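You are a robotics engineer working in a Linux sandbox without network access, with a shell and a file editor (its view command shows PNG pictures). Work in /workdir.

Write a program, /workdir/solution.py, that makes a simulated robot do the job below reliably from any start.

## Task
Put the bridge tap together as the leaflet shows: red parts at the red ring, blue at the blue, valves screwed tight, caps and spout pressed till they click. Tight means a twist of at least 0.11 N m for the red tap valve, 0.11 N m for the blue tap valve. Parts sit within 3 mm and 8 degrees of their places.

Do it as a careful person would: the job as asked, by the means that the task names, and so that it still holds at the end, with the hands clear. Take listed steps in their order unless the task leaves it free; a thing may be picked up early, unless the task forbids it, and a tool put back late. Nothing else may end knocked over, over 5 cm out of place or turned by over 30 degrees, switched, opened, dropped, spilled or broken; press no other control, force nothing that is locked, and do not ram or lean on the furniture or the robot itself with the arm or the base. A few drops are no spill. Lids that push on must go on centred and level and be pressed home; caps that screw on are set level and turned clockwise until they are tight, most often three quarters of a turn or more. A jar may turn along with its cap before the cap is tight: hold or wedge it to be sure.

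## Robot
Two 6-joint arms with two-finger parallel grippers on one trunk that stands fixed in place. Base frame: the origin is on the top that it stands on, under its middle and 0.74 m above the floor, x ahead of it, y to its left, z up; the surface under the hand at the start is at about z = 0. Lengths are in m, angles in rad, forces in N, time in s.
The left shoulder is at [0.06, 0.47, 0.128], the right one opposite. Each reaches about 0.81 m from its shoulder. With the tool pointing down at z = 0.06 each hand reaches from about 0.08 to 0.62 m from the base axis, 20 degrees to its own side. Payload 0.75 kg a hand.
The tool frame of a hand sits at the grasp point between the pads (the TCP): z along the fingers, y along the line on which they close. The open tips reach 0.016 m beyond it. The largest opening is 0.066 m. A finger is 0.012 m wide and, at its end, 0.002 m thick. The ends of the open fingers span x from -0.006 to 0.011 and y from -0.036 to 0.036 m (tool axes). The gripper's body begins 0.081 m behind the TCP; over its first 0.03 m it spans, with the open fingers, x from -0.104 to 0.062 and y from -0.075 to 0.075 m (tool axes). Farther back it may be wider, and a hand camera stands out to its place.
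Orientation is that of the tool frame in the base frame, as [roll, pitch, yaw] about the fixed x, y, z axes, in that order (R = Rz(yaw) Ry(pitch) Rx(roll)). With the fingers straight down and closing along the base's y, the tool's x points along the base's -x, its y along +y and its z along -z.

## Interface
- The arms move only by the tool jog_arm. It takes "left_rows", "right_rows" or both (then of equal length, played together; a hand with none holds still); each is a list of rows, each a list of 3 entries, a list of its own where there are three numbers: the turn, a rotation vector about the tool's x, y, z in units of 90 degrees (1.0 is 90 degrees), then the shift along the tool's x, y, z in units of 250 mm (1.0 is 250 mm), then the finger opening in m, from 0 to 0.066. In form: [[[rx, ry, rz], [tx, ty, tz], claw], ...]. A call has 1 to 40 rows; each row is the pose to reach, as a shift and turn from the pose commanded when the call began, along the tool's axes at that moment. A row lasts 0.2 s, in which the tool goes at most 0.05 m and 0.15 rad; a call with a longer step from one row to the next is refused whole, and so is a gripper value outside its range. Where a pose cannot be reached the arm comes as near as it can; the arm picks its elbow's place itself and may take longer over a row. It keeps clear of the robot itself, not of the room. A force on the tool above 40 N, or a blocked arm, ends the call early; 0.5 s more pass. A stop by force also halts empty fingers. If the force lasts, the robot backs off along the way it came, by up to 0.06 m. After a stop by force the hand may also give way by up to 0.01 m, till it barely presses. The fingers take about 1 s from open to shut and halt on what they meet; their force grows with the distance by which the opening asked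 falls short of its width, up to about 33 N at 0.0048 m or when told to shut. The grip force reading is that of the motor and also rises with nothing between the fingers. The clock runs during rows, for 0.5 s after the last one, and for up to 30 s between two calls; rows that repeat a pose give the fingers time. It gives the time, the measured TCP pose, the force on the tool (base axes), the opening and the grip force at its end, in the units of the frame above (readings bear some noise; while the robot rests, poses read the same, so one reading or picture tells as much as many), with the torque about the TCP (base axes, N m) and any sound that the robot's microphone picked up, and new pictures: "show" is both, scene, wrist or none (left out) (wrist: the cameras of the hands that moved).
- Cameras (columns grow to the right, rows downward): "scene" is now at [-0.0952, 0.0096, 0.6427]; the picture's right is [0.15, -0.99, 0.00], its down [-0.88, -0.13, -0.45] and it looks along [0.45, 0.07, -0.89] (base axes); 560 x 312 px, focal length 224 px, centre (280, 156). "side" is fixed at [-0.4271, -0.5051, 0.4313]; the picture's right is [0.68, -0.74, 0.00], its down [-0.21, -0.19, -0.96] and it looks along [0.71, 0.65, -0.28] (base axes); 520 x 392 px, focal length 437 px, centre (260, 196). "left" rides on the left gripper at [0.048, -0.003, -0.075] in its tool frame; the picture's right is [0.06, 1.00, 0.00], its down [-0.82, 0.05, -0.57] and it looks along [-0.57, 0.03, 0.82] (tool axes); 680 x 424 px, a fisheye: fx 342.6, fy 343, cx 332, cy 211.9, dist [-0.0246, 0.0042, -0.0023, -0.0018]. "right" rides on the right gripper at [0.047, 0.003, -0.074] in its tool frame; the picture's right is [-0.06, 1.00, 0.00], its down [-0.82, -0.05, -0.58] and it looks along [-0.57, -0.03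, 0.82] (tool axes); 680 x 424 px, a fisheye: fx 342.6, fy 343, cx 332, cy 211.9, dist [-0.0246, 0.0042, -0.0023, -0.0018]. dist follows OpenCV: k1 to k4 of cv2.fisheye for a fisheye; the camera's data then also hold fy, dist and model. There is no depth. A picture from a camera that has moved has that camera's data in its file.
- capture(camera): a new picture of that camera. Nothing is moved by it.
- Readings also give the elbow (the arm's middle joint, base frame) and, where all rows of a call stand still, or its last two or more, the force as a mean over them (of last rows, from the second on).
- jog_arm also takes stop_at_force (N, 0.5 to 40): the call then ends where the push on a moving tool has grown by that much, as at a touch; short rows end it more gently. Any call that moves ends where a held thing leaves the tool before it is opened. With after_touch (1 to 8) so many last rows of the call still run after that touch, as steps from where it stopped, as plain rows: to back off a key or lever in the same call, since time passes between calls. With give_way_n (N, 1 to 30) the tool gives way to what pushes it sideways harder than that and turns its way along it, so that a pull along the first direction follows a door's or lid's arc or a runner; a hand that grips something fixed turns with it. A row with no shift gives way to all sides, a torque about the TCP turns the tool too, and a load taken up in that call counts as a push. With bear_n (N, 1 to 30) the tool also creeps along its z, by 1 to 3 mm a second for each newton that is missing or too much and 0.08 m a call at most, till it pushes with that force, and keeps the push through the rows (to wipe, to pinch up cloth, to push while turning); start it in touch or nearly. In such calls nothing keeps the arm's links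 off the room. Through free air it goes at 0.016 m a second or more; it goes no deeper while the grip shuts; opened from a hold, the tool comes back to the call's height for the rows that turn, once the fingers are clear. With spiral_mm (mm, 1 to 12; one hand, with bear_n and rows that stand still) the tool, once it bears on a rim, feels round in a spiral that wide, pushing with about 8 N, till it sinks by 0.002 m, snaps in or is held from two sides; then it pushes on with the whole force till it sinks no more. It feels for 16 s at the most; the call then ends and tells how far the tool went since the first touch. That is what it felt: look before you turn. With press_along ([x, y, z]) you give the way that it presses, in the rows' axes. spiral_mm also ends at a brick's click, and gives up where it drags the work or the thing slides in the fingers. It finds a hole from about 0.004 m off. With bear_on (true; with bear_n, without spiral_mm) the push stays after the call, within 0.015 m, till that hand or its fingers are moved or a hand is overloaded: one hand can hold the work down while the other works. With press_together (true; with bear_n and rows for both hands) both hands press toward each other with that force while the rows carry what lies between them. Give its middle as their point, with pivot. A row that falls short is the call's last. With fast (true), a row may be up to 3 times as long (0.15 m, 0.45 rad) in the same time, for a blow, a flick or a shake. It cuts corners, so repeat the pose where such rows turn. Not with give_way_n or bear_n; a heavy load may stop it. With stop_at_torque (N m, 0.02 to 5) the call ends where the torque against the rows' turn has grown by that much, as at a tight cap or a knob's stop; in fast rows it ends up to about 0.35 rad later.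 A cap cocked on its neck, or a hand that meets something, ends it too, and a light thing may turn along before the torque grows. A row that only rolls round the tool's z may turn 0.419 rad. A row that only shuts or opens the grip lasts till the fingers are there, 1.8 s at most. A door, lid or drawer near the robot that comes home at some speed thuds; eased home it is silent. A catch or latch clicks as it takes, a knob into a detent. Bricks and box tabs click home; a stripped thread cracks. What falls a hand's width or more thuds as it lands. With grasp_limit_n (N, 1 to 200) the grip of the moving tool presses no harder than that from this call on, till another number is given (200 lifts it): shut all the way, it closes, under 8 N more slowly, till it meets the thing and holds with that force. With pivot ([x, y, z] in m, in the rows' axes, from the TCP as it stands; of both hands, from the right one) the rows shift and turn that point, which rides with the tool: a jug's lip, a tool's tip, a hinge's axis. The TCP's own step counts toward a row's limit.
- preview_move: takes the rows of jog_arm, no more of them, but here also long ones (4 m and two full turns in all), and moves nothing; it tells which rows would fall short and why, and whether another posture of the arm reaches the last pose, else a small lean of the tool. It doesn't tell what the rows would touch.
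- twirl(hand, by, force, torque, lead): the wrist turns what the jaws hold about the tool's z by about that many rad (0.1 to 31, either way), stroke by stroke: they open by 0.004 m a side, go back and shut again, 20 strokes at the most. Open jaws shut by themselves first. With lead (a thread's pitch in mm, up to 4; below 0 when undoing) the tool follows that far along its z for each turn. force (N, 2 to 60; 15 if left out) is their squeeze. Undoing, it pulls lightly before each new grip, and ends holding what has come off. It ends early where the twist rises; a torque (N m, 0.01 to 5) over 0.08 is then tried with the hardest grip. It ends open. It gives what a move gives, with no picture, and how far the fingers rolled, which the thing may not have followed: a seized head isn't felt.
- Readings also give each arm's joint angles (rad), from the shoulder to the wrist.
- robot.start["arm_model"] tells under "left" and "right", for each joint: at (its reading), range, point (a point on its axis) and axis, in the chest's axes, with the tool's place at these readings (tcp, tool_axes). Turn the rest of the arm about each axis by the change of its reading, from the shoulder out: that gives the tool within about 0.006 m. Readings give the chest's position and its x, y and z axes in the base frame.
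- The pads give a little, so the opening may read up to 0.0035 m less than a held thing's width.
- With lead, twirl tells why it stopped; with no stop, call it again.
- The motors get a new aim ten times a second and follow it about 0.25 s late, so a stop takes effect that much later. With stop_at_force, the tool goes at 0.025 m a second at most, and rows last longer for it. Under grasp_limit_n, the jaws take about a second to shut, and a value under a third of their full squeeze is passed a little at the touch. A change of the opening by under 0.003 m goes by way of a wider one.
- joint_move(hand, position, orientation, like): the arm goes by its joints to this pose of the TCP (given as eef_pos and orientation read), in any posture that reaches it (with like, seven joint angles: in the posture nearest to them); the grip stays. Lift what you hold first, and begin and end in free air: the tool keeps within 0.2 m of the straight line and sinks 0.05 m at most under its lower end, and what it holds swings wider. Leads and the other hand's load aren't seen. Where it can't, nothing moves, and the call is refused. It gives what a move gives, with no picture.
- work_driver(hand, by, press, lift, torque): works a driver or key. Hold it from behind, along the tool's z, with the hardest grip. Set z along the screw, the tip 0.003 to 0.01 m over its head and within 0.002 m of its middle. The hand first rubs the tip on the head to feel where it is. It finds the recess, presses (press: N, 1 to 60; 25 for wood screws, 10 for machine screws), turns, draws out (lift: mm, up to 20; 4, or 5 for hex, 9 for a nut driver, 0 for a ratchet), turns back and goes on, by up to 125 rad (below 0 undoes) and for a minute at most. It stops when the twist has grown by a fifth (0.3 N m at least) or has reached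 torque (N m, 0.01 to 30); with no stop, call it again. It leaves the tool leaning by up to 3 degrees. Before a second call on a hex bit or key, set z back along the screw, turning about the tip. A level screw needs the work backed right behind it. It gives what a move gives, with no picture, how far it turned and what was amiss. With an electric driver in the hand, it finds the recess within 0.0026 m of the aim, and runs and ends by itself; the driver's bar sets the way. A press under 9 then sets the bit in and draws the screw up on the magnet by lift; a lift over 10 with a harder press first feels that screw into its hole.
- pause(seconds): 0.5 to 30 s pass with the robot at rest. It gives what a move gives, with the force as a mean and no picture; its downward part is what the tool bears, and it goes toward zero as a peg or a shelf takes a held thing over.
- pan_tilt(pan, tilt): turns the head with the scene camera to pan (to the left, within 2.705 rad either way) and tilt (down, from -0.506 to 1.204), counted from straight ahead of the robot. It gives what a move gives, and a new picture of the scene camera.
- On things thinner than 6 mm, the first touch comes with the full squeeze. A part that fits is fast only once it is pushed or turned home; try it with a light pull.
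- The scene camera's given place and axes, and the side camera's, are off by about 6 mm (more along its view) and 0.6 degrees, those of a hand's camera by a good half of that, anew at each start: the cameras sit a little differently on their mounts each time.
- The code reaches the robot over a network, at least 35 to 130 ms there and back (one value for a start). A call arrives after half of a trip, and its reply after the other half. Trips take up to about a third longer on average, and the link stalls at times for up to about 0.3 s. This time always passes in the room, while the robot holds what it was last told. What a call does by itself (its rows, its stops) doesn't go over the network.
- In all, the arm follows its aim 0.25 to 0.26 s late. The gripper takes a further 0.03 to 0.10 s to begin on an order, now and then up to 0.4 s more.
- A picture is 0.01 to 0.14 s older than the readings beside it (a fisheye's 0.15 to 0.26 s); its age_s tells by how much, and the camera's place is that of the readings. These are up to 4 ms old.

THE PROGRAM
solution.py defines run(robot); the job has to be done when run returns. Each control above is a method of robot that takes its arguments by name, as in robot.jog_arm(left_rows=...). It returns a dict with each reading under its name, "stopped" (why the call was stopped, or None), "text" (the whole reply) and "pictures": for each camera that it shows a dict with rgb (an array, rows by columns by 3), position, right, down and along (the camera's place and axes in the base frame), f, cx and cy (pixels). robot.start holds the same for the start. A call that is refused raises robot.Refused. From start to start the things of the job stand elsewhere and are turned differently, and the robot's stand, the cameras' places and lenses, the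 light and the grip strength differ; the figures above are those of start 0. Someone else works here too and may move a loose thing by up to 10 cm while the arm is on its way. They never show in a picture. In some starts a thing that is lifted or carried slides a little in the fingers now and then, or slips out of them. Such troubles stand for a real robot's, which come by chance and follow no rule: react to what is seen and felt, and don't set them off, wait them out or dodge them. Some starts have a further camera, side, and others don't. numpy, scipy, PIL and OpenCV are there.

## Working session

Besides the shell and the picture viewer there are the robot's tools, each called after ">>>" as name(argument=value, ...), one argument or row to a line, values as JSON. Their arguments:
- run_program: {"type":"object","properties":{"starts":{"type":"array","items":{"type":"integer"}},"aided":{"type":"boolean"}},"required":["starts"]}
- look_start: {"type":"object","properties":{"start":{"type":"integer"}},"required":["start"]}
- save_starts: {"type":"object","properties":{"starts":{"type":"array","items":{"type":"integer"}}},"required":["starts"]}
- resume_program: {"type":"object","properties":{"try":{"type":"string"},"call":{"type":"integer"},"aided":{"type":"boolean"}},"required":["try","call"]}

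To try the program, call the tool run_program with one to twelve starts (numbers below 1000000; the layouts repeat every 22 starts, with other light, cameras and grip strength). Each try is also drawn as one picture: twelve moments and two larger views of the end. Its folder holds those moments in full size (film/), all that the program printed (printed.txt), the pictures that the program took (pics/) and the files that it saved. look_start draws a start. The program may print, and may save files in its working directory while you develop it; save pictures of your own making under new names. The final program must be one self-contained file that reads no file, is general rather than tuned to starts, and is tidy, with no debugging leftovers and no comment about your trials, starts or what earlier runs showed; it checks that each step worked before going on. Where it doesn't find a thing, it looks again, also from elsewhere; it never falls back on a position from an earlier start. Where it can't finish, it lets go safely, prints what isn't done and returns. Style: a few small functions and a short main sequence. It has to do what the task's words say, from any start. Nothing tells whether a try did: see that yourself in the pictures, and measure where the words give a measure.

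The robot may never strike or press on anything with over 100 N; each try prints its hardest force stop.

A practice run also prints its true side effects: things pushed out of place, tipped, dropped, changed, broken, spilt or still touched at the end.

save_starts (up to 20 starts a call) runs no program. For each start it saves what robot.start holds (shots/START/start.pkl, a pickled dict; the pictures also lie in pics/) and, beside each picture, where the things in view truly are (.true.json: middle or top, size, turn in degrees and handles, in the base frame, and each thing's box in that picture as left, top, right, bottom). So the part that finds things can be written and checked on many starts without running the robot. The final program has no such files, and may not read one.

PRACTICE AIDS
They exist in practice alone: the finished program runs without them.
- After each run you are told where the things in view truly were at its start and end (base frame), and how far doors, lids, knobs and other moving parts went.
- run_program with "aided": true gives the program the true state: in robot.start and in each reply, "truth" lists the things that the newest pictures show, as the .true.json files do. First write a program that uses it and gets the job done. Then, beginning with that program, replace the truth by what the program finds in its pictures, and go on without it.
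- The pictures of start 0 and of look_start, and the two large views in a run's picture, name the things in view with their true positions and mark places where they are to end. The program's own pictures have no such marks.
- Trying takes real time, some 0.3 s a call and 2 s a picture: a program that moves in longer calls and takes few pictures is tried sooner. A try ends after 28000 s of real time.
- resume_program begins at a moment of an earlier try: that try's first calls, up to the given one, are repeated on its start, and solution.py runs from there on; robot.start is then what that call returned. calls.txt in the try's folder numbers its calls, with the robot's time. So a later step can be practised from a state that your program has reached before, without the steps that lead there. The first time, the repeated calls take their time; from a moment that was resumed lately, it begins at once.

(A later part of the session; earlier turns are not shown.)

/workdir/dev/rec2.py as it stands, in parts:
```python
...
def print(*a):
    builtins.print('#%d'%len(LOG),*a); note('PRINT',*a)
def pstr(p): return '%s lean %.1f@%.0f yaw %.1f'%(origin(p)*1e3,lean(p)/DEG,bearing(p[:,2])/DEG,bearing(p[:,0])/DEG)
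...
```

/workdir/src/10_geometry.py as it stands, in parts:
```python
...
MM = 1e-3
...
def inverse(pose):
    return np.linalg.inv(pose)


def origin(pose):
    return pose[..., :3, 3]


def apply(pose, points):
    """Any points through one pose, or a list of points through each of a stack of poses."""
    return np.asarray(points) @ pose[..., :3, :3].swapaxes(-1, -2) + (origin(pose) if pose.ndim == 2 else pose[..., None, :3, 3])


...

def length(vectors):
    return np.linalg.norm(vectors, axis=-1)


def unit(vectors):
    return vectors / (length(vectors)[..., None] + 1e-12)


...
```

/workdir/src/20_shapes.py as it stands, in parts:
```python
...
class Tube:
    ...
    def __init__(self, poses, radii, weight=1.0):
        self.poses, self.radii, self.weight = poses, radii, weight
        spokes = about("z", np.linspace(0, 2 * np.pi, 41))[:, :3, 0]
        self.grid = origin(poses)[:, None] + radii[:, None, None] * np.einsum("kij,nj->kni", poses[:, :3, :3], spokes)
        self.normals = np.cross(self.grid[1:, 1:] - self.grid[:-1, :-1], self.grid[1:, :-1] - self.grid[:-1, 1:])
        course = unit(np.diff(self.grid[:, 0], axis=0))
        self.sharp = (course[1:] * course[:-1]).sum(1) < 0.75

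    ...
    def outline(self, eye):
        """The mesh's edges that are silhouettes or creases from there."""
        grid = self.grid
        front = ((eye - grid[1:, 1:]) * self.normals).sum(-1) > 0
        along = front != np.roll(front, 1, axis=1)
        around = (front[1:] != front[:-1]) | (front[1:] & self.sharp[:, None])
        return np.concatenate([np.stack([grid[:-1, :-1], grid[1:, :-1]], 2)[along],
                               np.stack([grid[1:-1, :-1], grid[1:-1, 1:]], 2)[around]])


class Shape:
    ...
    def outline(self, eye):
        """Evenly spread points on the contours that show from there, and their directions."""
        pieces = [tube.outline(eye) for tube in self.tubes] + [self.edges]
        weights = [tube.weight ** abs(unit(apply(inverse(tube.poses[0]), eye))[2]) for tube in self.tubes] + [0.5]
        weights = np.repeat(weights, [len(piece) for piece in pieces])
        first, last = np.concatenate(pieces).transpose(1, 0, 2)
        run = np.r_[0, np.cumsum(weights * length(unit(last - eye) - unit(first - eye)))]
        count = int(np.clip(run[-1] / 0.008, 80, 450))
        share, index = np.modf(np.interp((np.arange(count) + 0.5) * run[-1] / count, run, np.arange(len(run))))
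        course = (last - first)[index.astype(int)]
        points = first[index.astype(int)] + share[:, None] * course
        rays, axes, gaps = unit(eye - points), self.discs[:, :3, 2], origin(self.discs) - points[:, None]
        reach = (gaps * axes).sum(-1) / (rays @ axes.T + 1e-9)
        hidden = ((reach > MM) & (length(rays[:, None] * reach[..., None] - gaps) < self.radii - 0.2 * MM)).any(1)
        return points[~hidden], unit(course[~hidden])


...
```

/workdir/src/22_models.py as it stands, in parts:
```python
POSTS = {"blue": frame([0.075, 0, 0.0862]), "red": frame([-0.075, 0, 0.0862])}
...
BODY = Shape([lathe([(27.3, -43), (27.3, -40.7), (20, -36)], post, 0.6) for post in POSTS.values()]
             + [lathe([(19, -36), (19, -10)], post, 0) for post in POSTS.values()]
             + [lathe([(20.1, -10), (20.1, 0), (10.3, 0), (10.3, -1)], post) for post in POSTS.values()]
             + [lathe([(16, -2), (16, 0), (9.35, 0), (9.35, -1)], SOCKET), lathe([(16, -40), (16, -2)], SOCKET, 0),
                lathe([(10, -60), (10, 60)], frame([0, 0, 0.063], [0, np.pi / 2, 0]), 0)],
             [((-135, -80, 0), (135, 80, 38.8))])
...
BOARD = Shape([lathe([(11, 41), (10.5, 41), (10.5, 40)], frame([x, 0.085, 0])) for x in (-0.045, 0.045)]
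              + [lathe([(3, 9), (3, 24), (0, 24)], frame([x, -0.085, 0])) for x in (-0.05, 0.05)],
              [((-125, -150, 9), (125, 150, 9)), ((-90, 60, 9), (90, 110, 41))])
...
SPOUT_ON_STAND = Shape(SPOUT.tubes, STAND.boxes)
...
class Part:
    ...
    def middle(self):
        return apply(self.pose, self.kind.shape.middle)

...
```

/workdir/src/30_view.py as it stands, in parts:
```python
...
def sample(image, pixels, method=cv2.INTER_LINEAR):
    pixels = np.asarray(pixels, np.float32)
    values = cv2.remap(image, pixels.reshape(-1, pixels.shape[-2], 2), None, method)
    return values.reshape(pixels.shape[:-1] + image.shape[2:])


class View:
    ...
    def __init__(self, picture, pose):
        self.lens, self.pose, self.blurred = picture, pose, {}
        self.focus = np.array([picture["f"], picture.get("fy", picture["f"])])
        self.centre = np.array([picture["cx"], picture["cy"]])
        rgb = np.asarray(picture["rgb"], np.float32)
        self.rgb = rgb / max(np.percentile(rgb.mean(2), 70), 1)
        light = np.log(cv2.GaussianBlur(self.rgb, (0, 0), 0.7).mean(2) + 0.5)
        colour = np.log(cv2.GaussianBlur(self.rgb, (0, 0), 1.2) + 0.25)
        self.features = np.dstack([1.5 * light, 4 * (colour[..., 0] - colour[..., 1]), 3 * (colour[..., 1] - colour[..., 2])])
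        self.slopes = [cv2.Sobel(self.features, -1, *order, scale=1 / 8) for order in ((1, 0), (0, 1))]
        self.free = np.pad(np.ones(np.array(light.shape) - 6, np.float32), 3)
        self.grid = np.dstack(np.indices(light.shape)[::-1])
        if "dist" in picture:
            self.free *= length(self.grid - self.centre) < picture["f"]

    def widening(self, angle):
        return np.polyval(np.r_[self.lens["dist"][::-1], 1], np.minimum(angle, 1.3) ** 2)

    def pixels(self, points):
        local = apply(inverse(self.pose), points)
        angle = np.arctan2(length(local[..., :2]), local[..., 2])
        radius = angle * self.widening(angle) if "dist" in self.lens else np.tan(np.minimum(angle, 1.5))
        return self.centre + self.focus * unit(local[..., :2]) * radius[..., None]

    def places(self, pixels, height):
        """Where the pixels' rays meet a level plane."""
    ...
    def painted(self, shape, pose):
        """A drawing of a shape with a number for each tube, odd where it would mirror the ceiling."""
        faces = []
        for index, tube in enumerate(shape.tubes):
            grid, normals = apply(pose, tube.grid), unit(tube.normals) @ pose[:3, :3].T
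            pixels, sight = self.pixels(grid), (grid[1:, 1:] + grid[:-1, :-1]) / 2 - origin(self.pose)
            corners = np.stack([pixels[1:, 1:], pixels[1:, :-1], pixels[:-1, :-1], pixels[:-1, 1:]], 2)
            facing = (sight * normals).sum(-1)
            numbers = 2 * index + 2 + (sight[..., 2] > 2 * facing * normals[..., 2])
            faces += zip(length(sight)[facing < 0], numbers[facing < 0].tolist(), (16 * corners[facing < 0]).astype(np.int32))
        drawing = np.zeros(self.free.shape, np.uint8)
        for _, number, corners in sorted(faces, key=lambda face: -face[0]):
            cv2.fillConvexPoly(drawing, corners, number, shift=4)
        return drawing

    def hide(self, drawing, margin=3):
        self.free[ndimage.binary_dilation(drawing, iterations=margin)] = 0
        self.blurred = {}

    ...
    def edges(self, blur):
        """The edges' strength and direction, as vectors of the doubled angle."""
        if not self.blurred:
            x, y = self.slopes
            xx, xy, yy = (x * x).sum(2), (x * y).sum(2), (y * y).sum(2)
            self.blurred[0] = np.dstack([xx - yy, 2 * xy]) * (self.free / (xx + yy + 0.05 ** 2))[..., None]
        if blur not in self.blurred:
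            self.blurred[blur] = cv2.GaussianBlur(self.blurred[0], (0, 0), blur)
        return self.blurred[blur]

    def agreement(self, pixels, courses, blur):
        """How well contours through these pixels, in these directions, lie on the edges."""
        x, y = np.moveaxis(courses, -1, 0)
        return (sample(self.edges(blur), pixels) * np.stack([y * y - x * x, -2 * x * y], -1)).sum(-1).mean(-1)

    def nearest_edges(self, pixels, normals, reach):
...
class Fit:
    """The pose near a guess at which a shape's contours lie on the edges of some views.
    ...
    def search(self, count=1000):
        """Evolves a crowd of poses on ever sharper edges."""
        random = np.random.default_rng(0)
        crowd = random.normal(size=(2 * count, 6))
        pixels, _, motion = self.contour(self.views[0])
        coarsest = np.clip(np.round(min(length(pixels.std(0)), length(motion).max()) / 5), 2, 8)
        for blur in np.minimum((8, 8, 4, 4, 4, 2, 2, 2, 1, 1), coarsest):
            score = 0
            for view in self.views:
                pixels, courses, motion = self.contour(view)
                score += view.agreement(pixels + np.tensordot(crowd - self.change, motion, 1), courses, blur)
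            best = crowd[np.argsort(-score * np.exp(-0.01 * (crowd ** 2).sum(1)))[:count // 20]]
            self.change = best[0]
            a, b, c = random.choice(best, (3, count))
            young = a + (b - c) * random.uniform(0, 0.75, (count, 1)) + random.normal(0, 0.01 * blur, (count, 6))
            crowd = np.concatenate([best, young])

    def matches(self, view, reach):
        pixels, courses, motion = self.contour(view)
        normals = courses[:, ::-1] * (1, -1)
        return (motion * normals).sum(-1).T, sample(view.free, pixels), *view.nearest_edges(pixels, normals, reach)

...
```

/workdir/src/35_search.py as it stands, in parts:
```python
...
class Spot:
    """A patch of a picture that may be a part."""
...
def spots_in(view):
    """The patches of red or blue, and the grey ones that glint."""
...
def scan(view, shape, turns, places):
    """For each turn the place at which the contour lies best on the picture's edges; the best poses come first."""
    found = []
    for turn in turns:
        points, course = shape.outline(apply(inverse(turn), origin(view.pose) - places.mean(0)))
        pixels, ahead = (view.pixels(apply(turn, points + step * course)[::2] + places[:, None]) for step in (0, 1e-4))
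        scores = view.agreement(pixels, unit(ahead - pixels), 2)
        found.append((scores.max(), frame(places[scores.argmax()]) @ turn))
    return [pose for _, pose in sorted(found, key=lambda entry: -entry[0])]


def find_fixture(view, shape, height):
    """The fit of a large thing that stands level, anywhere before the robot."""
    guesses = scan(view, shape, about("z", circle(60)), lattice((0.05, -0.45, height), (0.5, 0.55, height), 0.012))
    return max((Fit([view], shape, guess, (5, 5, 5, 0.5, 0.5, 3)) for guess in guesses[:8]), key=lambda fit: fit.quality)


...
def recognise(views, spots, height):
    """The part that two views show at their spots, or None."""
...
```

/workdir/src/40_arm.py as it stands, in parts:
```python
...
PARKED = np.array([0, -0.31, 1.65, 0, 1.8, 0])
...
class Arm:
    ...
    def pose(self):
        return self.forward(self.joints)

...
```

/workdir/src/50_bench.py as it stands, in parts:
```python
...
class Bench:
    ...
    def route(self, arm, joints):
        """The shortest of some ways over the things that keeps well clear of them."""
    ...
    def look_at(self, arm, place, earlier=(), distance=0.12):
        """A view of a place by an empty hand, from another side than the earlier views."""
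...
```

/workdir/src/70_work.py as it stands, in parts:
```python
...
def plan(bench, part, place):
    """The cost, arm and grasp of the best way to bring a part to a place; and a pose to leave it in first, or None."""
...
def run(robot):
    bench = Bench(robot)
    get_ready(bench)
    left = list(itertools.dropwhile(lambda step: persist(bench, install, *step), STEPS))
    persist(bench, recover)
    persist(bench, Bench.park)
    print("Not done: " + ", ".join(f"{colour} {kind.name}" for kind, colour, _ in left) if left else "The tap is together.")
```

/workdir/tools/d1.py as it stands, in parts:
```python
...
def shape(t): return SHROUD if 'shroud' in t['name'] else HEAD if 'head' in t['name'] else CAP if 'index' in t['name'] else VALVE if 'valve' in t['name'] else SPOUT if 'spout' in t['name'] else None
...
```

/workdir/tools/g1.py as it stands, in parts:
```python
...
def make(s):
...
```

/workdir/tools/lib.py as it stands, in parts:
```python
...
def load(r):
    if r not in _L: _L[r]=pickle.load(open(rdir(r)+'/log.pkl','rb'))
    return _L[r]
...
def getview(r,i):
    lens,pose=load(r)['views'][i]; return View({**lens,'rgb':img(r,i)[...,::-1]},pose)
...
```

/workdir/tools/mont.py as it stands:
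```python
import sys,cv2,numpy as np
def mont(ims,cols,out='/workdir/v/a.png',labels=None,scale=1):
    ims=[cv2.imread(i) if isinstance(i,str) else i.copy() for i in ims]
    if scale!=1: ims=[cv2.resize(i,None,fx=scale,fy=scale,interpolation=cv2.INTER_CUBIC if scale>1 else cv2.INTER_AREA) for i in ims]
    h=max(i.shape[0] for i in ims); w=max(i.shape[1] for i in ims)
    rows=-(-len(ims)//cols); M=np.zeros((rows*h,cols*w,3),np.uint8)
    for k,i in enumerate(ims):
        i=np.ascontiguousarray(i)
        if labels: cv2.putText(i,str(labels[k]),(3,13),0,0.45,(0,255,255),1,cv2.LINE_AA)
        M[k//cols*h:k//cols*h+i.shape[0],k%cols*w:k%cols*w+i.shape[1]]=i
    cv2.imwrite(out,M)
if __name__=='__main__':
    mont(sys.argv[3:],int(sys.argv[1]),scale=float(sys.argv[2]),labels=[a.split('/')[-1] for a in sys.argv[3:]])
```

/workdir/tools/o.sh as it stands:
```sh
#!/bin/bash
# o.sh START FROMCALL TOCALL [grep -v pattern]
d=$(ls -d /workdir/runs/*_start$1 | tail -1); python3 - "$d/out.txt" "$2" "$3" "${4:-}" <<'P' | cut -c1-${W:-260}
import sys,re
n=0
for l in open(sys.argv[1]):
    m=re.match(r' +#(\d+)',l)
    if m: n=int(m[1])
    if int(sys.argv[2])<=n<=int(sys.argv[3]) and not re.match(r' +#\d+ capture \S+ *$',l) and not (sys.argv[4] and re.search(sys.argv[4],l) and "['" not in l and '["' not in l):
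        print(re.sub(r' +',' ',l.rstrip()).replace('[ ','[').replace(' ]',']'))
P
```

```bash
cd /workdir; tools/o.sh 57 40 420 '^ +#' | cut -c1-220
```

```text
 RECOG L10 L11 blue h52 valve [421.8 165.4 11.2] lean 0.7@9 yaw -1.3 q0.51 TRUE d[0.4 -4.6 2.2] yaw -13.0 tilt 0 z 0.009 |VALVE 0 q0.51 e9705 |VALVE 0 q0.49 e9355 |CAP 177 q0.38 e5238 |CAP 138 q0.35 e5196
 RECOG L14 L15 grey h14 cross head [110.1 194.3 2.4] lean 0.0@-175 yaw 53.7 q0.37 TRUE d[0.1 -0.7 2.4] yaw -82.0 tilt 0 z 0.0 |HEAD 1 q0.38 e689 |HEAD 1 q0.38 e688 |HEAD 9 q0.35 e603 |HEAD 10 q0.37 e559
 RECOG L18 L19 grey h32 shroud [337.1 372.2 12.7] lean 0.0@90 yaw -0.1 q0.40 TRUE d[2.2 -4. 3.7] yaw 25.0 tilt 0 z 0.009 |SHROUD 1 q0.42 e1711 |SHROUD 1 q0.41 e1704 |SHROUD 8 q0.38 e1588 |SHROUD 21 q0.37 e1435
 RECOG L22 L23 red h54 valve [474.8 363. 10.5] lean 0.2@-69 yaw -0.4 q0.40 TRUE d[1.9 -4.3 1.5] yaw -89.0 tilt 0 z 0.009 |VALVE 0 q0.40 e13077 |VALVE 0 q0.42 e12996 |CAP 178 q0.42 e8688 |CAP 178 q0.42 e8676
 RECOG L24 L25 grey h32 shroud [401.2 388.6 12.3] lean 0.0@-29 yaw 0.5 q0.47 TRUE d[2.3 -4.6 3.3] yaw 128.0 tilt 0 z 0.009 |SHROUD 0 q0.47 e1159 |SHROUD 0 q0.47 e1158 |SHROUD 5 q0.45 e1091 |SHROUD 20 q0.39 e928
 fit measure_fixture BOARD L26 L27 q0.49 [322.4 271.1 1.5] lean 0.8@151 yaw -90.3 chg [6.7 -5.6 0.4] [0.8 -0.5 -0.5]
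 PLAN cost 3.1 left False cpu 1
== pick left valve [421.8 165.4 11.2] lean 0.7@9 yaw -1.3 grasp z47 az-75 tilt30
 fit pick VALVE L28 q0.50 [422.9 164. 10.4] lean 0.6@-9 yaw -1.4 chg [1.2 -1.4 -0.8] [0.2 -0.1 -0.1] TRUE d[1.5 -6.2 1.4] yaw -13.0 tilt 0 z 0.009
 fit look_at_load VALVE L29 q0.61 [421.8 166.4 52.5] lean 2.9@-29 yaw -0.4 chg [0.8 0. -1.7] [0.8 1.6 -1.6] TRUE d[1.6 -5.6 2.4] yaw -13.0 tilt 2 z 0.05
 fit look_at_load VALVE L29 q0.62 [421.8 166.5 52.5] lean 2.8@-29 yaw -0.4 chg [0.8 0. -1.8] [0.7 1.5 -1.5] TRUE d[1.6 -5.6 2.5] yaw -13.0 tilt 2 z 0.05
== thread_on
 fit look_at_load VALVE L30 q0.65 [220.5 -100.7 104.4] lean 0.3@-94 yaw 12.5 chg [0.2 0. -0.1] [-0.1 -0.1 0.2] TRUE d[-1.4 -3. 0.4] yaw 0.0 tilt 1 z 0.104
 fit look_at_load VALVE L30 q0.65 [220.5 -100.7 104.5] lean 0.3@-100 yaw 12.3 chg [0.2 0. -0.2] [-0. -0.1 0.5] TRUE d[-1.4 -2.9 0.5] yaw 0.0 tilt 1 z 0.104
 fit sight BODY L30 q0.13 [258.4 -35.8 -0.6] lean 0.0@-70 yaw -122.4 chg [-2.8 1.7 -0.7] [0. 0. -0.3] TRUE d[2.4 -27.8 -0.5] yaw -127.0 tilt 0 z 0.0
PRINT Trouble: the tap's body is no longer where it was.
== recover
== set_down
 RECOG L31 L32 blue h42 valve [450.3 23. 2.1] lean 0.3@-119 yaw 0.1 q0.45 TRUE d[-0.7 -3.2 2.1] yaw 18.0 tilt 0 z 0.0 |VALVE 0 q0.45 e10526 |VALVE 0 q0.45 e10495 |CAP 88 q0.47 e5667 |CAP 90 q0.46 e5648
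== install blue valve
== survey
 fit survey SPOUT S2 q0.35 [331.2 -316.3 16.4] lean 0.1@149 yaw -81.3 chg [0.3 -0.1 0.1] [-0. 0. -0.2] TRUE d[3.5 -45.4 8.3] yaw -126.0 tilt 9 z -0.001
 fit measure_body BODY L33 q0.65 [254. -10.1 0.8] lean 0.1@-13 yaw -127.4 chg [-2.8 -6.6 -0.2] [0.2 0.1 0.2] TRUE d[-1.9 -2.1 0.9] yaw -127.0 tilt 0 z 0.0
 fit measure_body BODY L34 q0.66 [255.8 -9.1 -0.4] lean 0.3@-180 yaw -127.4 chg [1.1 0.5 0.6] [-0. -0.3 -0.] TRUE d[-0.4 -1.1 -0.3] yaw -127.0 tilt 0 z 0.0
 fit measure_body BODY L35 q0.63 [254.4 -11.4 0.6] lean 0.3@83 yaw -127.6 chg [-0.7 0.4 0.2] [-0.1 -0.2 0.2] TRUE d[-1.6 -3.2 0.7] yaw -127.0 tilt 0 z 0.0
 fit measure_body BODY L36 q0.55 [254.8 -9.5 -1.1] lean 0.3@-130 yaw -127.4 chg [0.9 1.4 1.1] [0.2 -0.2 -0.] TRUE d[-1.4 -1.7 -1.] yaw -127.0 tilt 0 z 0.0
 fit measure_body BODY R12 q0.57 [255.3 -7.4 0.8] lean 0.6@-113 yaw -127.4 chg [1.8 0.5 -0.3] [0. -0.6 -0.] TRUE d[-0.9 0.1 0.9] yaw -127.0 tilt 0 z 0.0
 fit measure_body BODY R13 q0.63 [254.8 -9.4 0.6] lean 0.1@-4 yaw -127.3 chg [-1.4 0.2 -0.3] [-0.1 0.1 -0.1] TRUE d[-1.1 -1.4 0.7] yaw -127.0 tilt 0 z 0.0
 fit measure_body BODY R14 q0.58 [253.3 -9.3 0.9] lean 0.8@-95 yaw -127.7 chg [1. 5.2 -0.3] [0.7 -0.4 -0.1] TRUE d[-2.7 -2. 1.] yaw -127.0 tilt 0 z 0.0
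 fit measure_body BODY R15 q0.55 [254.7 -12. -2.1] lean 0.5@83 yaw -127.9 chg [1.2 1.5 2.1] [0.1 -0.5 0.3] TRUE d[-1.2 -3.6 -2.] yaw -127.0 tilt 0 z 0.0
 RECOG R20 R21 red h16 cap [264.1 -258.1 10.8] lean 0.0@-160 yaw -0.1 q0.47 TRUE d[-3.9 -2.1 1.5] yaw -14.0 tilt 0 z 0.009 |CAP 2 q0.48 e7982 |CAP 1 q0.48 e7930 |CAP 85 q0.48 e6281 |CAP 86 q0.49 e5653
 RECOG R22 R23 blue h18 cap [296.3 -208.2 11.] lean 0.0@-159 yaw -0.4 q0.49 TRUE d[-4.6 -2.2 1.8] yaw -162.0 tilt 0 z 0.009 |CAP 1 q0.49 e9480 |CAP 1 q0.49 e9404 |CAP 92 q0.40 e8215 |CAP 83 q0.45 e6427
 RECOG L37 L38 blue h8 valve [447.8 24.7 4.] lean 89.7@-48 yaw -14.3 q0.24 TRUE d[24.2 -31.8 -36.8] yaw 18.0 tilt 0 z 0.0 |VALVE 89 q0.24 e3725 |VALVE 0 q0.25 e2522 |VALVE 91 q0.23 e2036 |CAP 0 q0.36 e1386
 RECOG L43 L44 grey h14 cross head [109.8 194.9 2.8] lean 0.0@-157 yaw 54.0 q0.38 TRUE d[-0.2 -0.1 2.8] yaw -82.0 tilt 0 z 0.0 |HEAD 1 q0.39 e702 |HEAD 1 q0.39 e695 |HEAD 8 q0.38 e663 |HEAD 9 q0.36 e599
 RECOG L49 L50 grey h32 shroud [338.1 374.5 12.2] lean 0.0@97 yaw -0.2 q0.42 TRUE d[1.2 -4.7 3.2] yaw 25.0 tilt 0 z 0.009 |SHROUD 8 q0.40 e1688 |SHROUD 0 q0.42 e1649 |SHROUD 0 q0.41 e1640 |SHROUD 11 q0.35 e1534
 RECOG L53 L54 red h54 valve [476.5 363.8 10.8] lean 0.4@67 yaw 0.4 q0.44 TRUE d[1.7 -5. 1.8] yaw -89.0 tilt 0 z 0.009 |VALVE 0 q0.44 e13669 |VALVE 0 q0.43 e13461 |CAP 178 q0.43 e8736 |CAP 178 q0.42 e8695
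 RECOG L55 L56 grey h32 shroud [403.1 391. 12.5] lean 0.0@-47 yaw -0.4 q0.45 TRUE d[2.3 -5.1 3.5] yaw 127.0 tilt 0 z 0.009 |SHROUD 0 q0.46 e1170 |SHROUD 0 q0.46 e1163 |SHROUD 2 q0.44 e1146 |SHROUD 5 q0.42 e1067
 RECOG L57 L58 blue h56 valve [449.7 22.4 2.8] lean 0.1@148 yaw 0.4 q0.51 TRUE d[-1.3 -3.6 2.8] yaw 18.0 tilt 0 z 0.0 |VALVE 0 q0.51 e4708 |VALVE 3 q0.36 e3660 |CAP 0 q0.48 e2858 |CAP 0 q0.47 e2821
 fit measure_fixture BOARD L59 L60 q0.46 [322.7 273.7 1.1] lean 0.6@153 yaw -90.6 chg [4.3 -5.5 -0.3] [0.6 -0.3 -0.9]
 PLAN cost 38.7 left [135. 296. 12.8] lean 80.0@180 yaw 180.0 cpu 22
 PLAN cost 2.7 left False cpu 1
== pick left valve [449.7 22.4 2.8] lean 0.1@148 yaw 0.4 grasp z47 az-60 tilt30
 fit pick VALVE L61 q0.61 [450.4 20.9 0.9] lean 0.1@-83 yaw 0.6 chg [0.7 -1.4 -1.9] [0.2 0.1 0.2] TRUE d[-0.5 -5.2 0.9] yaw 18.0 tilt 0 z 0.0
 fit look_at_load VALVE L62 q0.60 [450.5 20.8 44.] lean 0.9@-25 yaw 1.4 chg [0.5 0.2 -1.3] [0.3 0.9 -0.9] TRUE d[-0.8 -5.6 2.] yaw 19.0 tilt 0 z 0.043
 fit look_at_load VALVE L62 q0.60 [450.4 20.9 44.1] lean 0.9@-21 yaw 1.6 chg [0.5 0.2 -1.5] [0.3 0.8 -1.1] TRUE d[-0.9 -5.5 2.1] yaw 19.0 tilt 0 z 0.043
== thread_on
 fit look_at_load VALVE L63 q0.67 [210.5 -76.2 103.8] lean 0.7@-26 yaw -7.6 chg [0.3 -0.1 -0.3] [0.1 0.3 -0.2] TRUE d[-2. -2.5 0.8] yaw 10.0 tilt 1 z 0.103
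 fit look_at_load VALVE L63 q0.67 [210.5 -76.2 103.8] lean 0.7@-25 yaw -7.5 chg [0.3 -0.1 -0.3] [0.1 0.3 -0.4] TRUE d[-2. -2.5 0.8] yaw 10.0 tilt 1 z 0.103
 fit sight BODY L63 q0.21 [246.1 -5.7 -2.1] lean 0.2@-38 yaw -128.2 chg [-8.3 3.9 -2.1] [0.1 0.2 -0.5] TRUE d[-2.8 -4.8 -2.] yaw -131.0 tilt 0 z 0.0
PRINT Trouble: the tap's body is no longer where it was.
== recover
== set_down
 RECOG L64 L65 blue h44 valve [379.1 464.3 1.3] lean 0.2@-10 yaw -0.5 q0.45 TRUE d[2.3 -3.8 1.3] yaw 118.0 tilt 0 z 0.0 |VALVE 0 q0.45 e6725 |VALVE 0 q0.45 e6700 |CAP 140 q0.36 e4051 |CAP 177 q0.40 e4017
== install blue valve
== survey
 fit survey SPOUT S3 q0.19 [360.1 -308.8 19.7] lean 0.0@88 yaw -79.2 chg [0.1 0.5 0.4] [-0. -0. -0.1] TRUE d[-59.3 -67.8 10.6] yaw 173.0 tilt 7 z 0.001
 fit measure_body BODY L66 q0.62 [245.5 -4.1 0.9] lean 0.0@-19 yaw -131.2 chg [-2.8 -5.1 -0.2] [0.4 0. 1.4] TRUE d[-3.5 -3.1 1.] yaw -131.0 tilt 0 z 0.0
 fit measure_body BODY L67 q0.67 [248. -2.3 -0.2] lean 0.3@-177 yaw -131.1 chg [0.1 1.1 0.9] [-0. -0.3 -0.] TRUE d[-1.2 -1.3 -0.1] yaw -131.0 tilt 0 z 0.0
 fit measure_body BODY L68 q0.60 [246.8 -4.9 0.8] lean 0.3@54 yaw -131.3 chg [0.6 1.3 -0.4] [-0. -0.3 0.1] TRUE d[-2. -3.7 0.9] yaw -131.0 tilt 0 z 0.0
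 fit measure_body BODY L69 q0.56 [246.6 -3.1 -0.9] lean 0.4@-138 yaw -131.2 chg [1.2 2.1 0.9] [0.3 -0.2 0.] TRUE d[-2.6 -2.3 -0.8] yaw -131.0 tilt 0 z 0.0
 fit measure_body BODY R26 q0.58 [247.6 -1.1 -1.] lean 0.6@-139 yaw -131.5 chg [1.4 2.4 1.5] [0.3 -0.5 0.2] TRUE d[-1.7 -0.4 -0.9] yaw -131.0 tilt 0 z 0.0
 fit measure_body BODY R27 q0.66 [247. -2.3 0.9] lean 0.2@-46 yaw -130.9 chg [-1.7 -0.5 -0.4] [-0.3 0.1 -0.2] TRUE d[-1.9 -1.4 1.] yaw -131.0 tilt 0 z 0.0
 fit measure_body BODY R28 q0.58 [245.9 -3.1 1.] lean 0.5@-95 yaw -131.3 chg [0.7 3.5 -0.7] [0.5 -0.3 -0.1] TRUE d[-3.1 -2.5 1.1] yaw -131.0 tilt 0 z 0.0
 fit measure_body BODY R29 q0.58 [247.1 -3.7 -0.6] lean 0.3@5 yaw -131.4 chg [-0.4 2.7 0.7] [0.3 -0. 0.2] TRUE d[-1.7 -2.7 -0.5] yaw -131.0 tilt 0 z 0.0
 RECOG R30 R31 grey h38 shroud [379.2 -328.5 20.2] lean 28.6@168 yaw -179.8 q0.29 TRUE d[36. -706.1 9.6] yaw 25.0 tilt 0 z 0.009 |SHROUD 28 q0.29 e642 |SHROUD 2 q0.29 e605 |SHROUD 2 q0.28 e605 |SHROUD 27 q0.29 e473
 RECOG L74 L75 grey h14 cross head [110.1 195.3 2.2] lean 0.0@-167 yaw 53.2 q0.40 TRUE d[0.1 0.3 2.2] yaw -82.0 tilt 0 z 0.0 |HEAD 0 q0.43 e744 |HEAD 1 q0.41 e728 |HEAD 7 q0.39 e674 |HEAD 9 q0.39 e609
 RECOG L76 L77 grey h0 cross head [61.7 301.1 -15.2] lean 0.0@92 yaw 15.4 q0.34 TRUE d[3.7 -6.9 -15.2] yaw -28.0 tilt 0 z 0.0 |HEAD 1 q0.34 e263 |HEAD 176 q0.37 e256 |HEAD 1 q0.33 e249 |HEAD 18 q0.35 e214
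 RECOG L80 L81 grey h32 shroud [338.3 375.2 11.7] lean 0.0@100 yaw -0.2 q0.45 TRUE d[1.4 -3.9 2.7] yaw 25.0 tilt 0 z 0.009 |SHROUD 0 q0.45 e1782 |SHROUD 0 q0.45 e1781 |SHROUD 5 q0.44 e1778 |SHROUD 10 q0.35 e1523
 RECOG L84 L85 red h54 valve [476.5 364.7 10.9] lean 0.2@123 yaw 0.0 q0.41 TRUE d[1.5 -4.3 1.9] yaw -89.0 tilt 0 z 0.009 |VALVE 0 q0.41 e13028 |VALVE 0 q0.40 e12955 |CAP 134 q0.39 e8356 |CAP 178 q0.41 e8203
 RECOG L86 L87 grey h32 shroud [402.7 391.1 12.5] lean 0.0@-5 yaw -0.3 q0.47 TRUE d[1.8 -5. 3.5] yaw 127.0 tilt 0 z 0.009 |SHROUD 0 q0.48 e1113 |SHROUD 0 q0.47 e1110 |SHROUD 1 q0.46 e1101 |SHROUD 8 q0.40 e945
 RECOG L90 L91 blue h42 valve [378.9 464.7 0.6] lean 0.2@-21 yaw 0.6 q0.46 TRUE d[2.1 -3.5 0.6] yaw 118.0 tilt 0 z 0.0 |VALVE 0 q0.46 e6580 |VALVE 0 q0.47 e6536 |CAP 177 q0.39 e3778 |CAP 177 q0.38 e3732
 fit measure_fixture BOARD L92 L93 q0.48 [323. 274. 1.3] lean 0.8@158 yaw -90.7 chg [6.4 -5.8 -1.] [0.8 -0.3 -0.8]
 PLAN cost 1.9 left False cpu 1
== pick left valve [378.9 464.7 0.6] lean 0.2@-21 yaw 0.6 grasp z48 az0 tilt20
 fit pick VALVE L94 q0.51 [380.8 465.3 -0.2] lean 0.3@-16 yaw 0.5 chg [1.9 0.7 -0.8] [0. 0.1 -0.1] TRUE d[4.1 -2.8 -0.2] yaw 118.0 tilt 0 z 0.0
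 fit look_at_load VALVE L95 q0.59 [382.4 465.7 43.] lean 2.2@-29 yaw -0.0 chg [-1.6 -0.1 -0.3] [-0.6 1.7 0.8] TRUE d[5.9 -3.1 0.9] yaw 118.0 tilt 1 z 0.042
 fit look_at_load VALVE L95 q0.59 [382.4 465.8 42.9] lean 2.3@-29 yaw 0.3 chg [-1.6 -0. -0.2] [-0.7 1.8 0.5] TRUE d[5.9 -3.1 0.9] yaw 118.0 tilt 1 z 0.042
== thread_on
 fit look_at_load VALVE L96 q0.61 [206.6 -73.7 105.] lean 0.6@-27 yaw -56.2 chg [0.2 -0. 0.3] [0.2 0.5 -0.2] TRUE d[-1. -3. -1.] yaw 52.0 tilt 2 z 0.106
 fit look_at_load VALVE L96 q0.61 [206.5 -73.7 105.] lean 0.8@-32 yaw -56.5 chg [0.2 -0. 0.4] [0.3 0.7 0.1] TRUE d[-1. -3.1 -1.] yaw 52.0 tilt 2 z 0.106
 fit sight BODY L96 q0.65 [247.4 -3.8 0.1] lean 0.2@161 yaw -131.4 chg [0.6 0.3 0.] [0.1 -0.2 -0.1] TRUE d[-1.7 -2.7 0.2] yaw -131.0 tilt 0 z 0.0
 fit sight tap L96 q0.67 [247.4 -3.7 0.2] lean 0.2@167 yaw -131.4 chg [-0.1 0. 0.] [0. 0. 0.]
== screw_tight
 fit screw_tight BODY R42 q0.53 [245.5 -1.7 0.1] lean 0.3@-97 yaw -130.9 chg [-0.2 -1. -0.2] [-0.2 0.3 0.4] TRUE d[-3.6 -0.9 0.2] yaw -131.0 tilt 0 z 0.0
 #371 t1274 r 16 {'stop_at_torque': 0.15} [196. -59. 105.6] lag [-0.3 0.1 -7.4] F [-0.6 0.2 -0.3] Tz -0.01 w21.0 ['stopped in row 16 (right hand): the torque grew by the amount asked; the commanded pose is now the measur
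 #372 t1275 r 13 {'stop_at_torque': 0.3} [195.8 -58.8 105.6] lag [-0.2 0.2 0.] F [0.1 0.1 0.6] Tz -0.16 w21.1 ['stopped in row 4 (right hand): the torque grew by the amount asked; the commanded pose is now the measured o
== confirm
 fit confirm BODY R43 q0.54 [245.3 -1.4 0.9] lean 0.6@-111 yaw -130.7 chg [-0.2 -1.1 0.2] [-0.2 0.5 0.6] TRUE d[-3.9 -0.8 1.] yaw -131.0 tilt 0 z 0.0
 fit confirm BODY R44 q0.59 [244.7 -3.1 0.] lean 0.4@-74 yaw -131.1 chg [0.6 -0.4 -0.2] [-0.3 0.2 0.2] TRUE d[-4.2 -2.4 0.1] yaw -131.0 tilt 0 z 0.0
 fit confirm VALVE R43 R44 q0.41 [74.8 -0.3 59.4] lean 0.1@-13 yaw -0.4 chg [-0.2 -0.3 1.2] [0. 0.1 -0.4] TRUE d[-125. 57.6 1.4] yaw 48.0 tilt 0 z 0.058
== install red valve
 PLAN cost 1.0 left False cpu 1
== pick left valve [476.5 364.7 10.9] lean 0.2@123 yaw 0.0 grasp z49 az15 tilt10
 fit pick VALVE L97 q0.50 [478.5 364.1 8.4] lean 0.1@47 yaw 0.0 chg [2. -0.6 -2.5] [0.1 0.2 0.] TRUE d[3.6 -5. -0.6] yaw -89.0 tilt 0 z 0.009
 fit look_at_load VALVE L98 q0.60 [477.5 364.2 52.] lean 3.2@5 yaw -0.2 chg [-0.3 0. -1.5] [-0.3 3.3 0.3] TRUE d[3.9 -4.7 0.9] yaw -88.0 tilt 1 z 0.051
 fit look_at_load VALVE L98 q0.61 [477.4 364.2 52.] lean 3.4@5 yaw 0.0 chg [-0.3 0. -1.5] [-0.4 3.4 0.1] TRUE d[3.9 -4.7 0.9] yaw -88.0 tilt 1 z 0.051
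== thread_on
 fit look_at_load VALVE L99 q0.63 [310.2 32.2 105.9] lean 0.4@34 yaw -71.2 chg [0.1 -0.1 -0.1] [0.2 -0.2 -0.1] TRUE d[-1.6 -4.7 0.9] yaw -159.0 tilt 3 z 0.105
 fit look_at_load VALVE L99 q0.63 [310.2 32.1 105.9] lean 0.5@57 yaw -71.3 chg [0.2 -0.1 -0.2] [0.2 -0.4 0.] TRUE d[-1.6 -4.7 0.9] yaw -159.0 tilt 3 z 0.105
 fit sight tap L99 q0.64 [246.7 -4.6 1.] lean 0.1@94 yaw -131.4 chg [1.4 0.8 0.9] [-0. -0.1 -0.1]
 fit sight tap L99 q0.60 [246.7 -4.6 1.2] lean 0.1@108 yaw -131.4 chg [0. -0. 0.2] [0. -0. 0.]
== screw_tight
 fit screw_tight tap L100 q0.52 [246.4 -3.7 0.8] lean 0.2@-114 yaw -131.0 chg [-0.1 0.4 1.1] [-0.1 0.2 0.3]
```

```bash
cd /workdir/tools; export OMP_NUM_THREADS=1; cat > p1.py <<'E'
from g1 import *
import cProfile,pstats
def T(name,f):
    t=time.process_time(); r=f(); print(name,'%.2f'%(time.process_time()-t)); return r
def recs(r):
    for k in load(r)['keep']['rec']:
        vs=[getview(r,i) for i in k['ids']]
        for v,f in zip(vs,k['free']): v.free=np.unpackbits(f)[:v.free.size].reshape(v.free.shape).astype(np.float32)
        yield vs,[Spot(c,p,x.astype(int)) for c,p,x in k['spots']],k['height']
def main():
    v=T('view',lambda:getview('57','S1'))
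    for w in ((BODY,0),(BOARD,0),(SPOUT_ON_STAND,.014)): f=T('fixture',lambda:find_fixture(v,*w)); print(pstr(f.pose),f.quality)
    v=T('view',lambda:getview('57','L3')); T('spots',lambda:spots_in(v))
    F=[f for f in load('57')['fits'] if f['ids']==['L3']][0]
    T('fit',lambda:Fit([v],BODY,F['guess'],(6,6,6,1.5,1.5,2),F['pivot']))
    T('paint',lambda:v.hide(v.painted(BODY,F['pose']),7))
    for a in itertools.islice(recs('57'),2): T('recog',lambda:recognise(*a))
    B=make(13); A=B.arms[0]; A.goal=PARKED; B.arms[1].goal=PARKED
    def go(arm,j): T('route',lambda:B.route(arm,j)); arm.goal=j
    B.go=go; A.look=lambda:None
    for p in B.parts[:4]: T('look_at',lambda:B.look_at(A,p.middle*(1,np.sign(p.middle[1]),1)))
    for p in B.parts[:3]: T('plan '+p.kind.name,lambda:plan(B,p,POSTS['blue']))
if __name__=='__main__':
    cProfile.run('main()','/tmp/p'); pstats.Stats('/tmp/p').sort_stats('tottime').print_stats(22)
E
python3 p1.py | cut -c1-170; python3 -c "import scipy,numpy,cv2;print(scipy.__version__,numpy.__version__,cv2.__version__)"
```

```text
view 0.20
fixture 10.50
[266.4 -32.    0.4] r[  -0.    -0.2 -122. ] 0.6003446801323011
fixture 6.44
[328.  277.8   1.1] r[ -0.    0.2 -89.8] 0.5767883101477798
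fixture 11.18
[ 380.9 -425.3   17. ] r[  0.1  -0.1 -97.8] 0.49458056684295804
view 0.06
spots 0.28
fit 0.40
paint 0.01
recog 4.65
recog 12.59
route 0.24
look_at 0.82
route 0.18
look_at 0.51
route 0.26
look_at 0.95
route 0.28
look_at 0.54
plan shroud 2.06
plan cross head 0.28
plan shroud 1.84
Wed Dec 23 05:21:55 2026    /tmp/p

         2019088 function calls (2018220 primitive calls) in 52.964 seconds

   Ordered by: internal time
   List reduced from 530 to 22 due to restriction <22>

   ncalls  tottime  percall  cumtime  percall filename:lineno(function)
    57169   13.299    0.000   13.299    0.000 {method 'reduce' of 'numpy.ufunc' objects}
     4601    5.315    0.001   24.130    0.005 /workdir/solution.py:312(pixels)
    18317    3.643    0.000    3.687    0.000 /workdir/solution.py:43(apply)
    21335    3.141    0.000   11.290    0.001 /workdir/solution.py:68(unit)
     1620    2.469    0.002   26.021    0.016 /workdir/solution.py:486(<genexpr>)
     2490    1.735    0.001    1.735    0.001 {remap}
     1290    1.528    0.001    8.575    0.007 /workdir/solution.py:366(agreement)
     1640    0.999    0.001    3.590    0.002 /workdir/solution.py:138(outline)
       50    0.623    0.012    8.366    0.167 /workdir/solution.py:410(search)
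   103995    0.565    0.000    0.565    0.000 {built-in method numpy.asarray}
     8266    0.432    0.000    1.028    0.000 /workdir/solution.py:115(outline)
       27    0.379    0.014   34.436    1.275 /workdir/solution.py:481(scan)
    10171    0.352    0.000    0.582    0.000 /workdir/solution.py:22(frame)
       24    0.334    0.014    0.923    0.038 /workdir/solution.py:504(likeness)


1.16.1 2.3.5 4.12.0
```

```bash
cd /workdir; export OMP_NUM_THREADS=1; cp -r src old/src_021; cat > tools/ed.py <<'E'
import sys
def sub(f,a,b,n=1):
    import glob
    f=glob.glob('/workdir/src/'+f+'*')[0] if f[0].isdigit() else '/workdir/'+f
    s=open(f).read(); assert s.count(a)>=1 and (n==0 or s.count(a)==n),(f,s.count(a),a); open(f,'w').write(s.replace(a,b))
E
cd tools; python3 - <<'E'
from ed import sub
sub('10','''def length(vectors):
    return np.linalg.norm(vectors, axis=-1)
''','''def dot(vectors, others):
    return np.einsum("...i,...i", vectors, others)


def length(vectors):
    return np.sqrt(dot(vectors, vectors))
''')
sub('20','front = ((eye - grid[1:, 1:]) * self.normals).sum(-1) > 0','front = dot(eye - grid[1:, 1:], self.normals) > 0')
sub('20','(course[1:] * course[:-1]).sum(1) < 0.75','dot(course[1:], course[:-1]) < 0.75')
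sub('20','(gaps * axes).sum(-1) /','dot(gaps, axes) /')
sub('30','''        local = apply(inverse(self.pose), points)
        angle = np.arctan2(length(local[..., :2]), local[..., 2])
        radius = angle * self.widening(angle) if "dist" in self.lens else np.tan(np.minimum(angle, 1.5))
        return self.centre + self.focus * unit(local[..., :2]) * radius[..., None]
''','''        x, y, z = np.float32(np.tensordot(self.pose[:3, :3], points - origin(self.pose), (0, -1)))
        aside = np.sqrt(x * x + y * y) + 1e-9
        angle = np.arctan2(aside, z)
        scale = (angle * self.widening(angle) if "dist" in self.lens else np.tan(np.minimum(angle, 1.5))) / aside
        return np.stack([centre + focus * scale * part for centre, focus, part in zip(self.centre, self.focus, (x, y))], -1)
''')
sub('30','''        self.focus = np.array([picture["f"], picture.get("fy", picture["f"])])
        self.centre = np.array([picture["cx"], picture["cy"]])
''','''        self.focus = np.float32([picture["f"], picture.get("fy", picture["f"])])
        self.centre = np.float32([picture["cx"], picture["cy"]])
''')
sub('30','np.polyval(np.r_[self.lens["dist"][::-1], 1], np','np.polyval(np.float32([*self.lens["dist"][::-1], 1]), np')
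sub('30','''        x, y = np.moveaxis(courses, -1, 0)
        return (sample(self.edges(blur), pixels) * np.stack([y * y - x * x, -2 * x * y], -1)).sum(-1).mean(-1)
''','''        x, y = np.moveaxis(courses, -1, 0)
        return np.einsum("...ni,i...n", sample(self.edges(blur), pixels), np.array([y * y - x * x, -2 * x * y])) / x.shape[-1]
''')
sub('30','facing = (sight * normals).sum(-1)','facing = dot(sight, normals)')
sub('30','xx, xy, yy = (x * x).sum(2), (x * y).sum(2), (y * y).sum(2)','xx, xy, yy = dot(x, x), dot(x, y), dot(y, y)')
sub('30','np.tensordot(crowd - self.change, motion, 1)','np.tensordot(np.float32(crowd - self.change), motion, 1)')
sub('30','(motion * normals).sum(-1).T','dot(motion, normals).T')
sub('35','''[::2] + places[:, None]) for step in (0, 1e-4))''','''[::max(len(points) // 60, 1)] + places[:, None])
                         for step in (0, MM))''')
E
python3 p1.py | cut -c1-170
```

```text
view 0.16
fixture 2.50
[266.3 -32.    0.7] r[-0.2  0.1 57.6] 0.5980714420444319
fixture 2.59
[328.  277.8   1.1] r[ -0.    0.2 -89.8] 0.5826995233557141
fixture 2.42
[ 380.9 -425.3   16.9] r[  0.2  -0.1 -97.8] 0.5022500204559969
view 0.04
spots 0.18
fit 0.15
paint 0.01
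recog 1.90
recog 4.27
route 0.14
look_at 0.60
route 0.16
look_at 0.35
route 0.14
look_at 0.57
route 0.13
look_at 0.31
plan shroud 1.22
plan cross head 0.19
plan shroud 1.47
Wed Dec 23 05:22:27 2026    /tmp/p

         1942628 function calls (1941760 primitive calls) in 18.182 seconds

   Ordered by: internal time
   List reduced from 531 to 22 due to restriction <22>

   ncalls  tottime  percall  cumtime  percall filename:lineno(function)
     4601    2.265    0.000    4.153    0.001 /workdir/solution.py:316(pixels)
     1620    1.845    0.001    5.715    0.004 /workdir/solution.py:491(<genexpr>)
     2490    1.262    0.001    1.262    0.001 {remap}
    35256    1.121    0.000    1.121    0.000 {built-in method numpy._core._multiarray_umath.c_einsum}
     1640    0.636    0.000    2.116    0.001 /workdir/solution.py:142(outline)
    16734    0.345    0.000    0.848    0.000 /workdir/solution.py:72(unit)
     1290    0.338    0.000    2.078    0.002 /workdir/solution.py:371(agreement)
       50    0.289    0.006    2.930    0.059 /workdir/solution.py:415(search)
     8266    0.280    0.000    0.709    0.000 /workdir/solution.py:119(outline)
       24    0.262    0.011    0.546    0.023 /workdir/solution.py:510(likeness)
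    10171    0.204    0.000    0.342    0.000 /workdir/solution.py:22(frame)
    11424    0.192    0.000    0.192    0.000 {method 'reduce' of 'numpy.ufunc' objects}
    13716    0.143    0.000    0.163    0.000 /workdir/solution.py:43(apply)
       27    0.141    0.005    8.530    0.316 /workdir/solution.py:486(scan)
    45183    0.121    0.000    0.121    0.000 {built-in method numpy.array}
    23521    0.104    0.000    0.796    0.000 /workdir/solution.py:68(length)
```

```bash
cd /workdir; W=420 tools/o.sh 49 590 604; grep -n "out of reach" runs/021_start57/out.txt | cut -c1-420 | head; cd tools; python3 - <<'E'
from lib import *
L=load('49')['log']; print(L[598][2]['text'])
E
```

```text
 #590 t1734 joint l 0 [261.3 41.6 168.3] lag [-0.3 -0. 0.7] F [-0.3 1.5 -1.7] Tz 0.01 w37.1
 #591 t1736 l 11 [253. 71.4 226.5] lag [0.2 1.1 0.4] F [7. -14.2 4.9] Tz 0.02 w66.0
 #593 t1741 l 14 [199.7 40. 214.1] lag [-0.4 0.6 -0.] F [-0.4 13.2 -5.6] Tz -0.13 w66.0
 fit confirm tap L104 q0.56 [254.6 -32. -0.5] lean 0.1@161 yaw -94.7 chg [-3.1 -2.6 -0.6] [0.1 -0. 0.2]
 fit confirm tap L105 q0.56 [254.7 -33.3 0.4] lean 0.3@7 yaw -94.6 chg [-2.1 -1.8 0.3] [-0.3 -0.1 0.3]
 fit confirm VALVE L104 L105 q0.45 [-75.2 -0.2 57.3] lean 0.3@41 yaw 0.1 chg [-0.2 -0.2 -0.9] [-0.2 0.3 0.1] TRUE d[-334.9 -43.1 -0.7] yaw 131.0 tilt 0 z 0.058
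== install blue shroud
 PLAN cost 3.1 left False cpu 1
 PLAN cost 3.0 left False cpu 1
== pick left shroud [237. 358.7 8.4] lean 0.0@66 yaw -0.5 grasp z22 az-45 tilt30
 #595 t1748 l 14 [215.8 379.2 73.8] lag [-1.7 0.7 0.1] F [6.1 -2.3 2.5] Tz -0.1 w54.0
 fit pick SHROUD L106 q0.47 [235.8 357.2 7.5] lean 0.2@-45 yaw -0.4 chg [-1.2 -1.5 -0.9] [0.1 0.1 0.] TRUE d[-0. -0.9 -1.5] yaw 162.0 tilt 0 z 0.009
 #597 t1749 l 5 [224.8 368.4 51.8] lag [-0.3 0.3 0.7] F [-0.4 2.7 6.6] Tz -0.12 w54.0
 #598 t1750 l 6 [225.7 368. 49.] lag [-8.2 8.7 19.6] F [-0.1 0.9 6.2] Tz -0.17 w54.0 ["left hand out of reach, approached as far as the arm can: row 2 (row 2: the arm would meet the robot's body; short by 0.009 m and 0.0 rad)"]
PRINT Trouble: the left hand was held up.
== recover
 #599 t1751 l 1 [225.5 367.7 48.5] lag [-0.2 -0.2 -0.6] F [5.9 -0.8 1.3] Tz -0.02 w66.0
 #600 t1753 l 8 [208.1 386.1 91.8] lag [-0. 0.7 -0.1] F [2. -1.7 -7.9] Tz 0.06 w66.0
== install blue shroud
== survey
 #601 t1754 joint l 0 [207.6 386.1 91.9] lag [-0.5 -0.1 0.2] F [-1. -1.8 -3.4] Tz 0.08 w66.0
 #602 t1757 l 11 [317. 472.2 302.3] lag [-0.3 0. 0.1] F [-6.5 -0.3 -7.6] Tz -0.05 w66.0
 #603 pan_tilt S3
 fit survey SPOUT S3 q0.37 [450.4 -281.2 12.3] lean 0.1@-177 yaw -49.3 chg [-0. -0.2 -0.1] [0. 0. 0.1] TRUE d[14.9 -60. 3.2] yaw -120.0 tilt 7 z 0.002
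 #604 t1783 r 9 [402.2 -296.5 225.3] lag [-1.4 0.1 -0.1] F [1.3 -0.1 5.4] Tz -0.01 w66.0
854:  #656 t2117  l 6  [ 60.9 308.8  31.3] lag [-0.2  0.4  5.4] F [ 0.1 -0.8  5.9] Tz 0.08 w44.6 ["left hand out of reach, approached as far as the arm can: row 4 (row 4: the arm would meet the robot's body; short by 0.003 m and 0.0 rad)"]
912:  #702 t2289  l 6  [ 62.1 308.9  31.1] lag [0.5 0.7 6.1] F [-0.4 -1.2  4.7] Tz 0.04 w44.6 ["left hand out of reach, approached as far as the arm can: row 4 (row 4: the arm would meet the robot's body; short by 0.004 m and 0.0 rad)"]
976:  #754 t2482  l 6  [ 59.7 309.4  31.8] lag [-1.7  1.2  6. ] F [-1.3 -0.9  5.1] Tz 0.1 w44.6 ["left hand out of reach, approached as far as the arm can: row 4 (row 4: the arm would meet the robot's body; short by 0.003 m and 0.0 rad)", 'hardest press of base, trunk or arm so far: 41 N']
1050:  #814 t2706  l 6  [ 60.6 308.7  31.2] lag [-1.   0.6  5.7] F [-0.7  0.1  6. ] Tz 0.1 w44.6 ["left hand out of reach, approached as far as the arm can: row 4 (row 4: the arm would meet the robot's body; short by 0.003 m and 0.0 rad)", 'hardest press of base, trunk or arm so far: 41 N']
time_s: 1750.3
left_eef_pos: [0.2237, 0.3675, 0.0466]
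left_orientation: [3.117, 0.494, 2.313]
left_force: [-0.1, 0.9, 6.2]
left_ft_torque: [0.08, 0.22, -0.17]
left_grip_width: 0.054
left_gripper_force: 0.0
left_joint angles: [0.358, -0.667, 0.0, 2.875, 0.407, 0.513, -0.778]
left_elbow: [-0.07, 0.518, 0.4012]
left hand out of reach, approached as far as the arm can: row 2 (row 2: the arm would meet the robot's body; short by 0.009 m and 0.0 rad)
right_eef_pos: [0.3191, -0.4707, 0.3026]
right_orientation: [-3.122, 0.024, 3.131]
right_force: [0.7, -0.2, 0.2]
right_ft_torque: [-0.03, -0.01, -0.01]
right_grip_width: 0.066
right_gripper_force: 0.1
right_joint angles: [0.012, -0.318, 0.0, 1.651, -0.019, 1.785, 0.019]
right_elbow: [0.023, -0.4701, 0.432]
left joints allow a turn about the tool's z of: [0.524, 0.0]
chest position: [0.0, 0.0001, 0.128]
chest axes: [[1.0, 0.0, 0.0], [0.0, 1.0, 0.0], [0.0, 0.0, 1.0]]
head pan, tilt: [0.0, 1.002]
stops so far: 3, the hardest at 41 N
```

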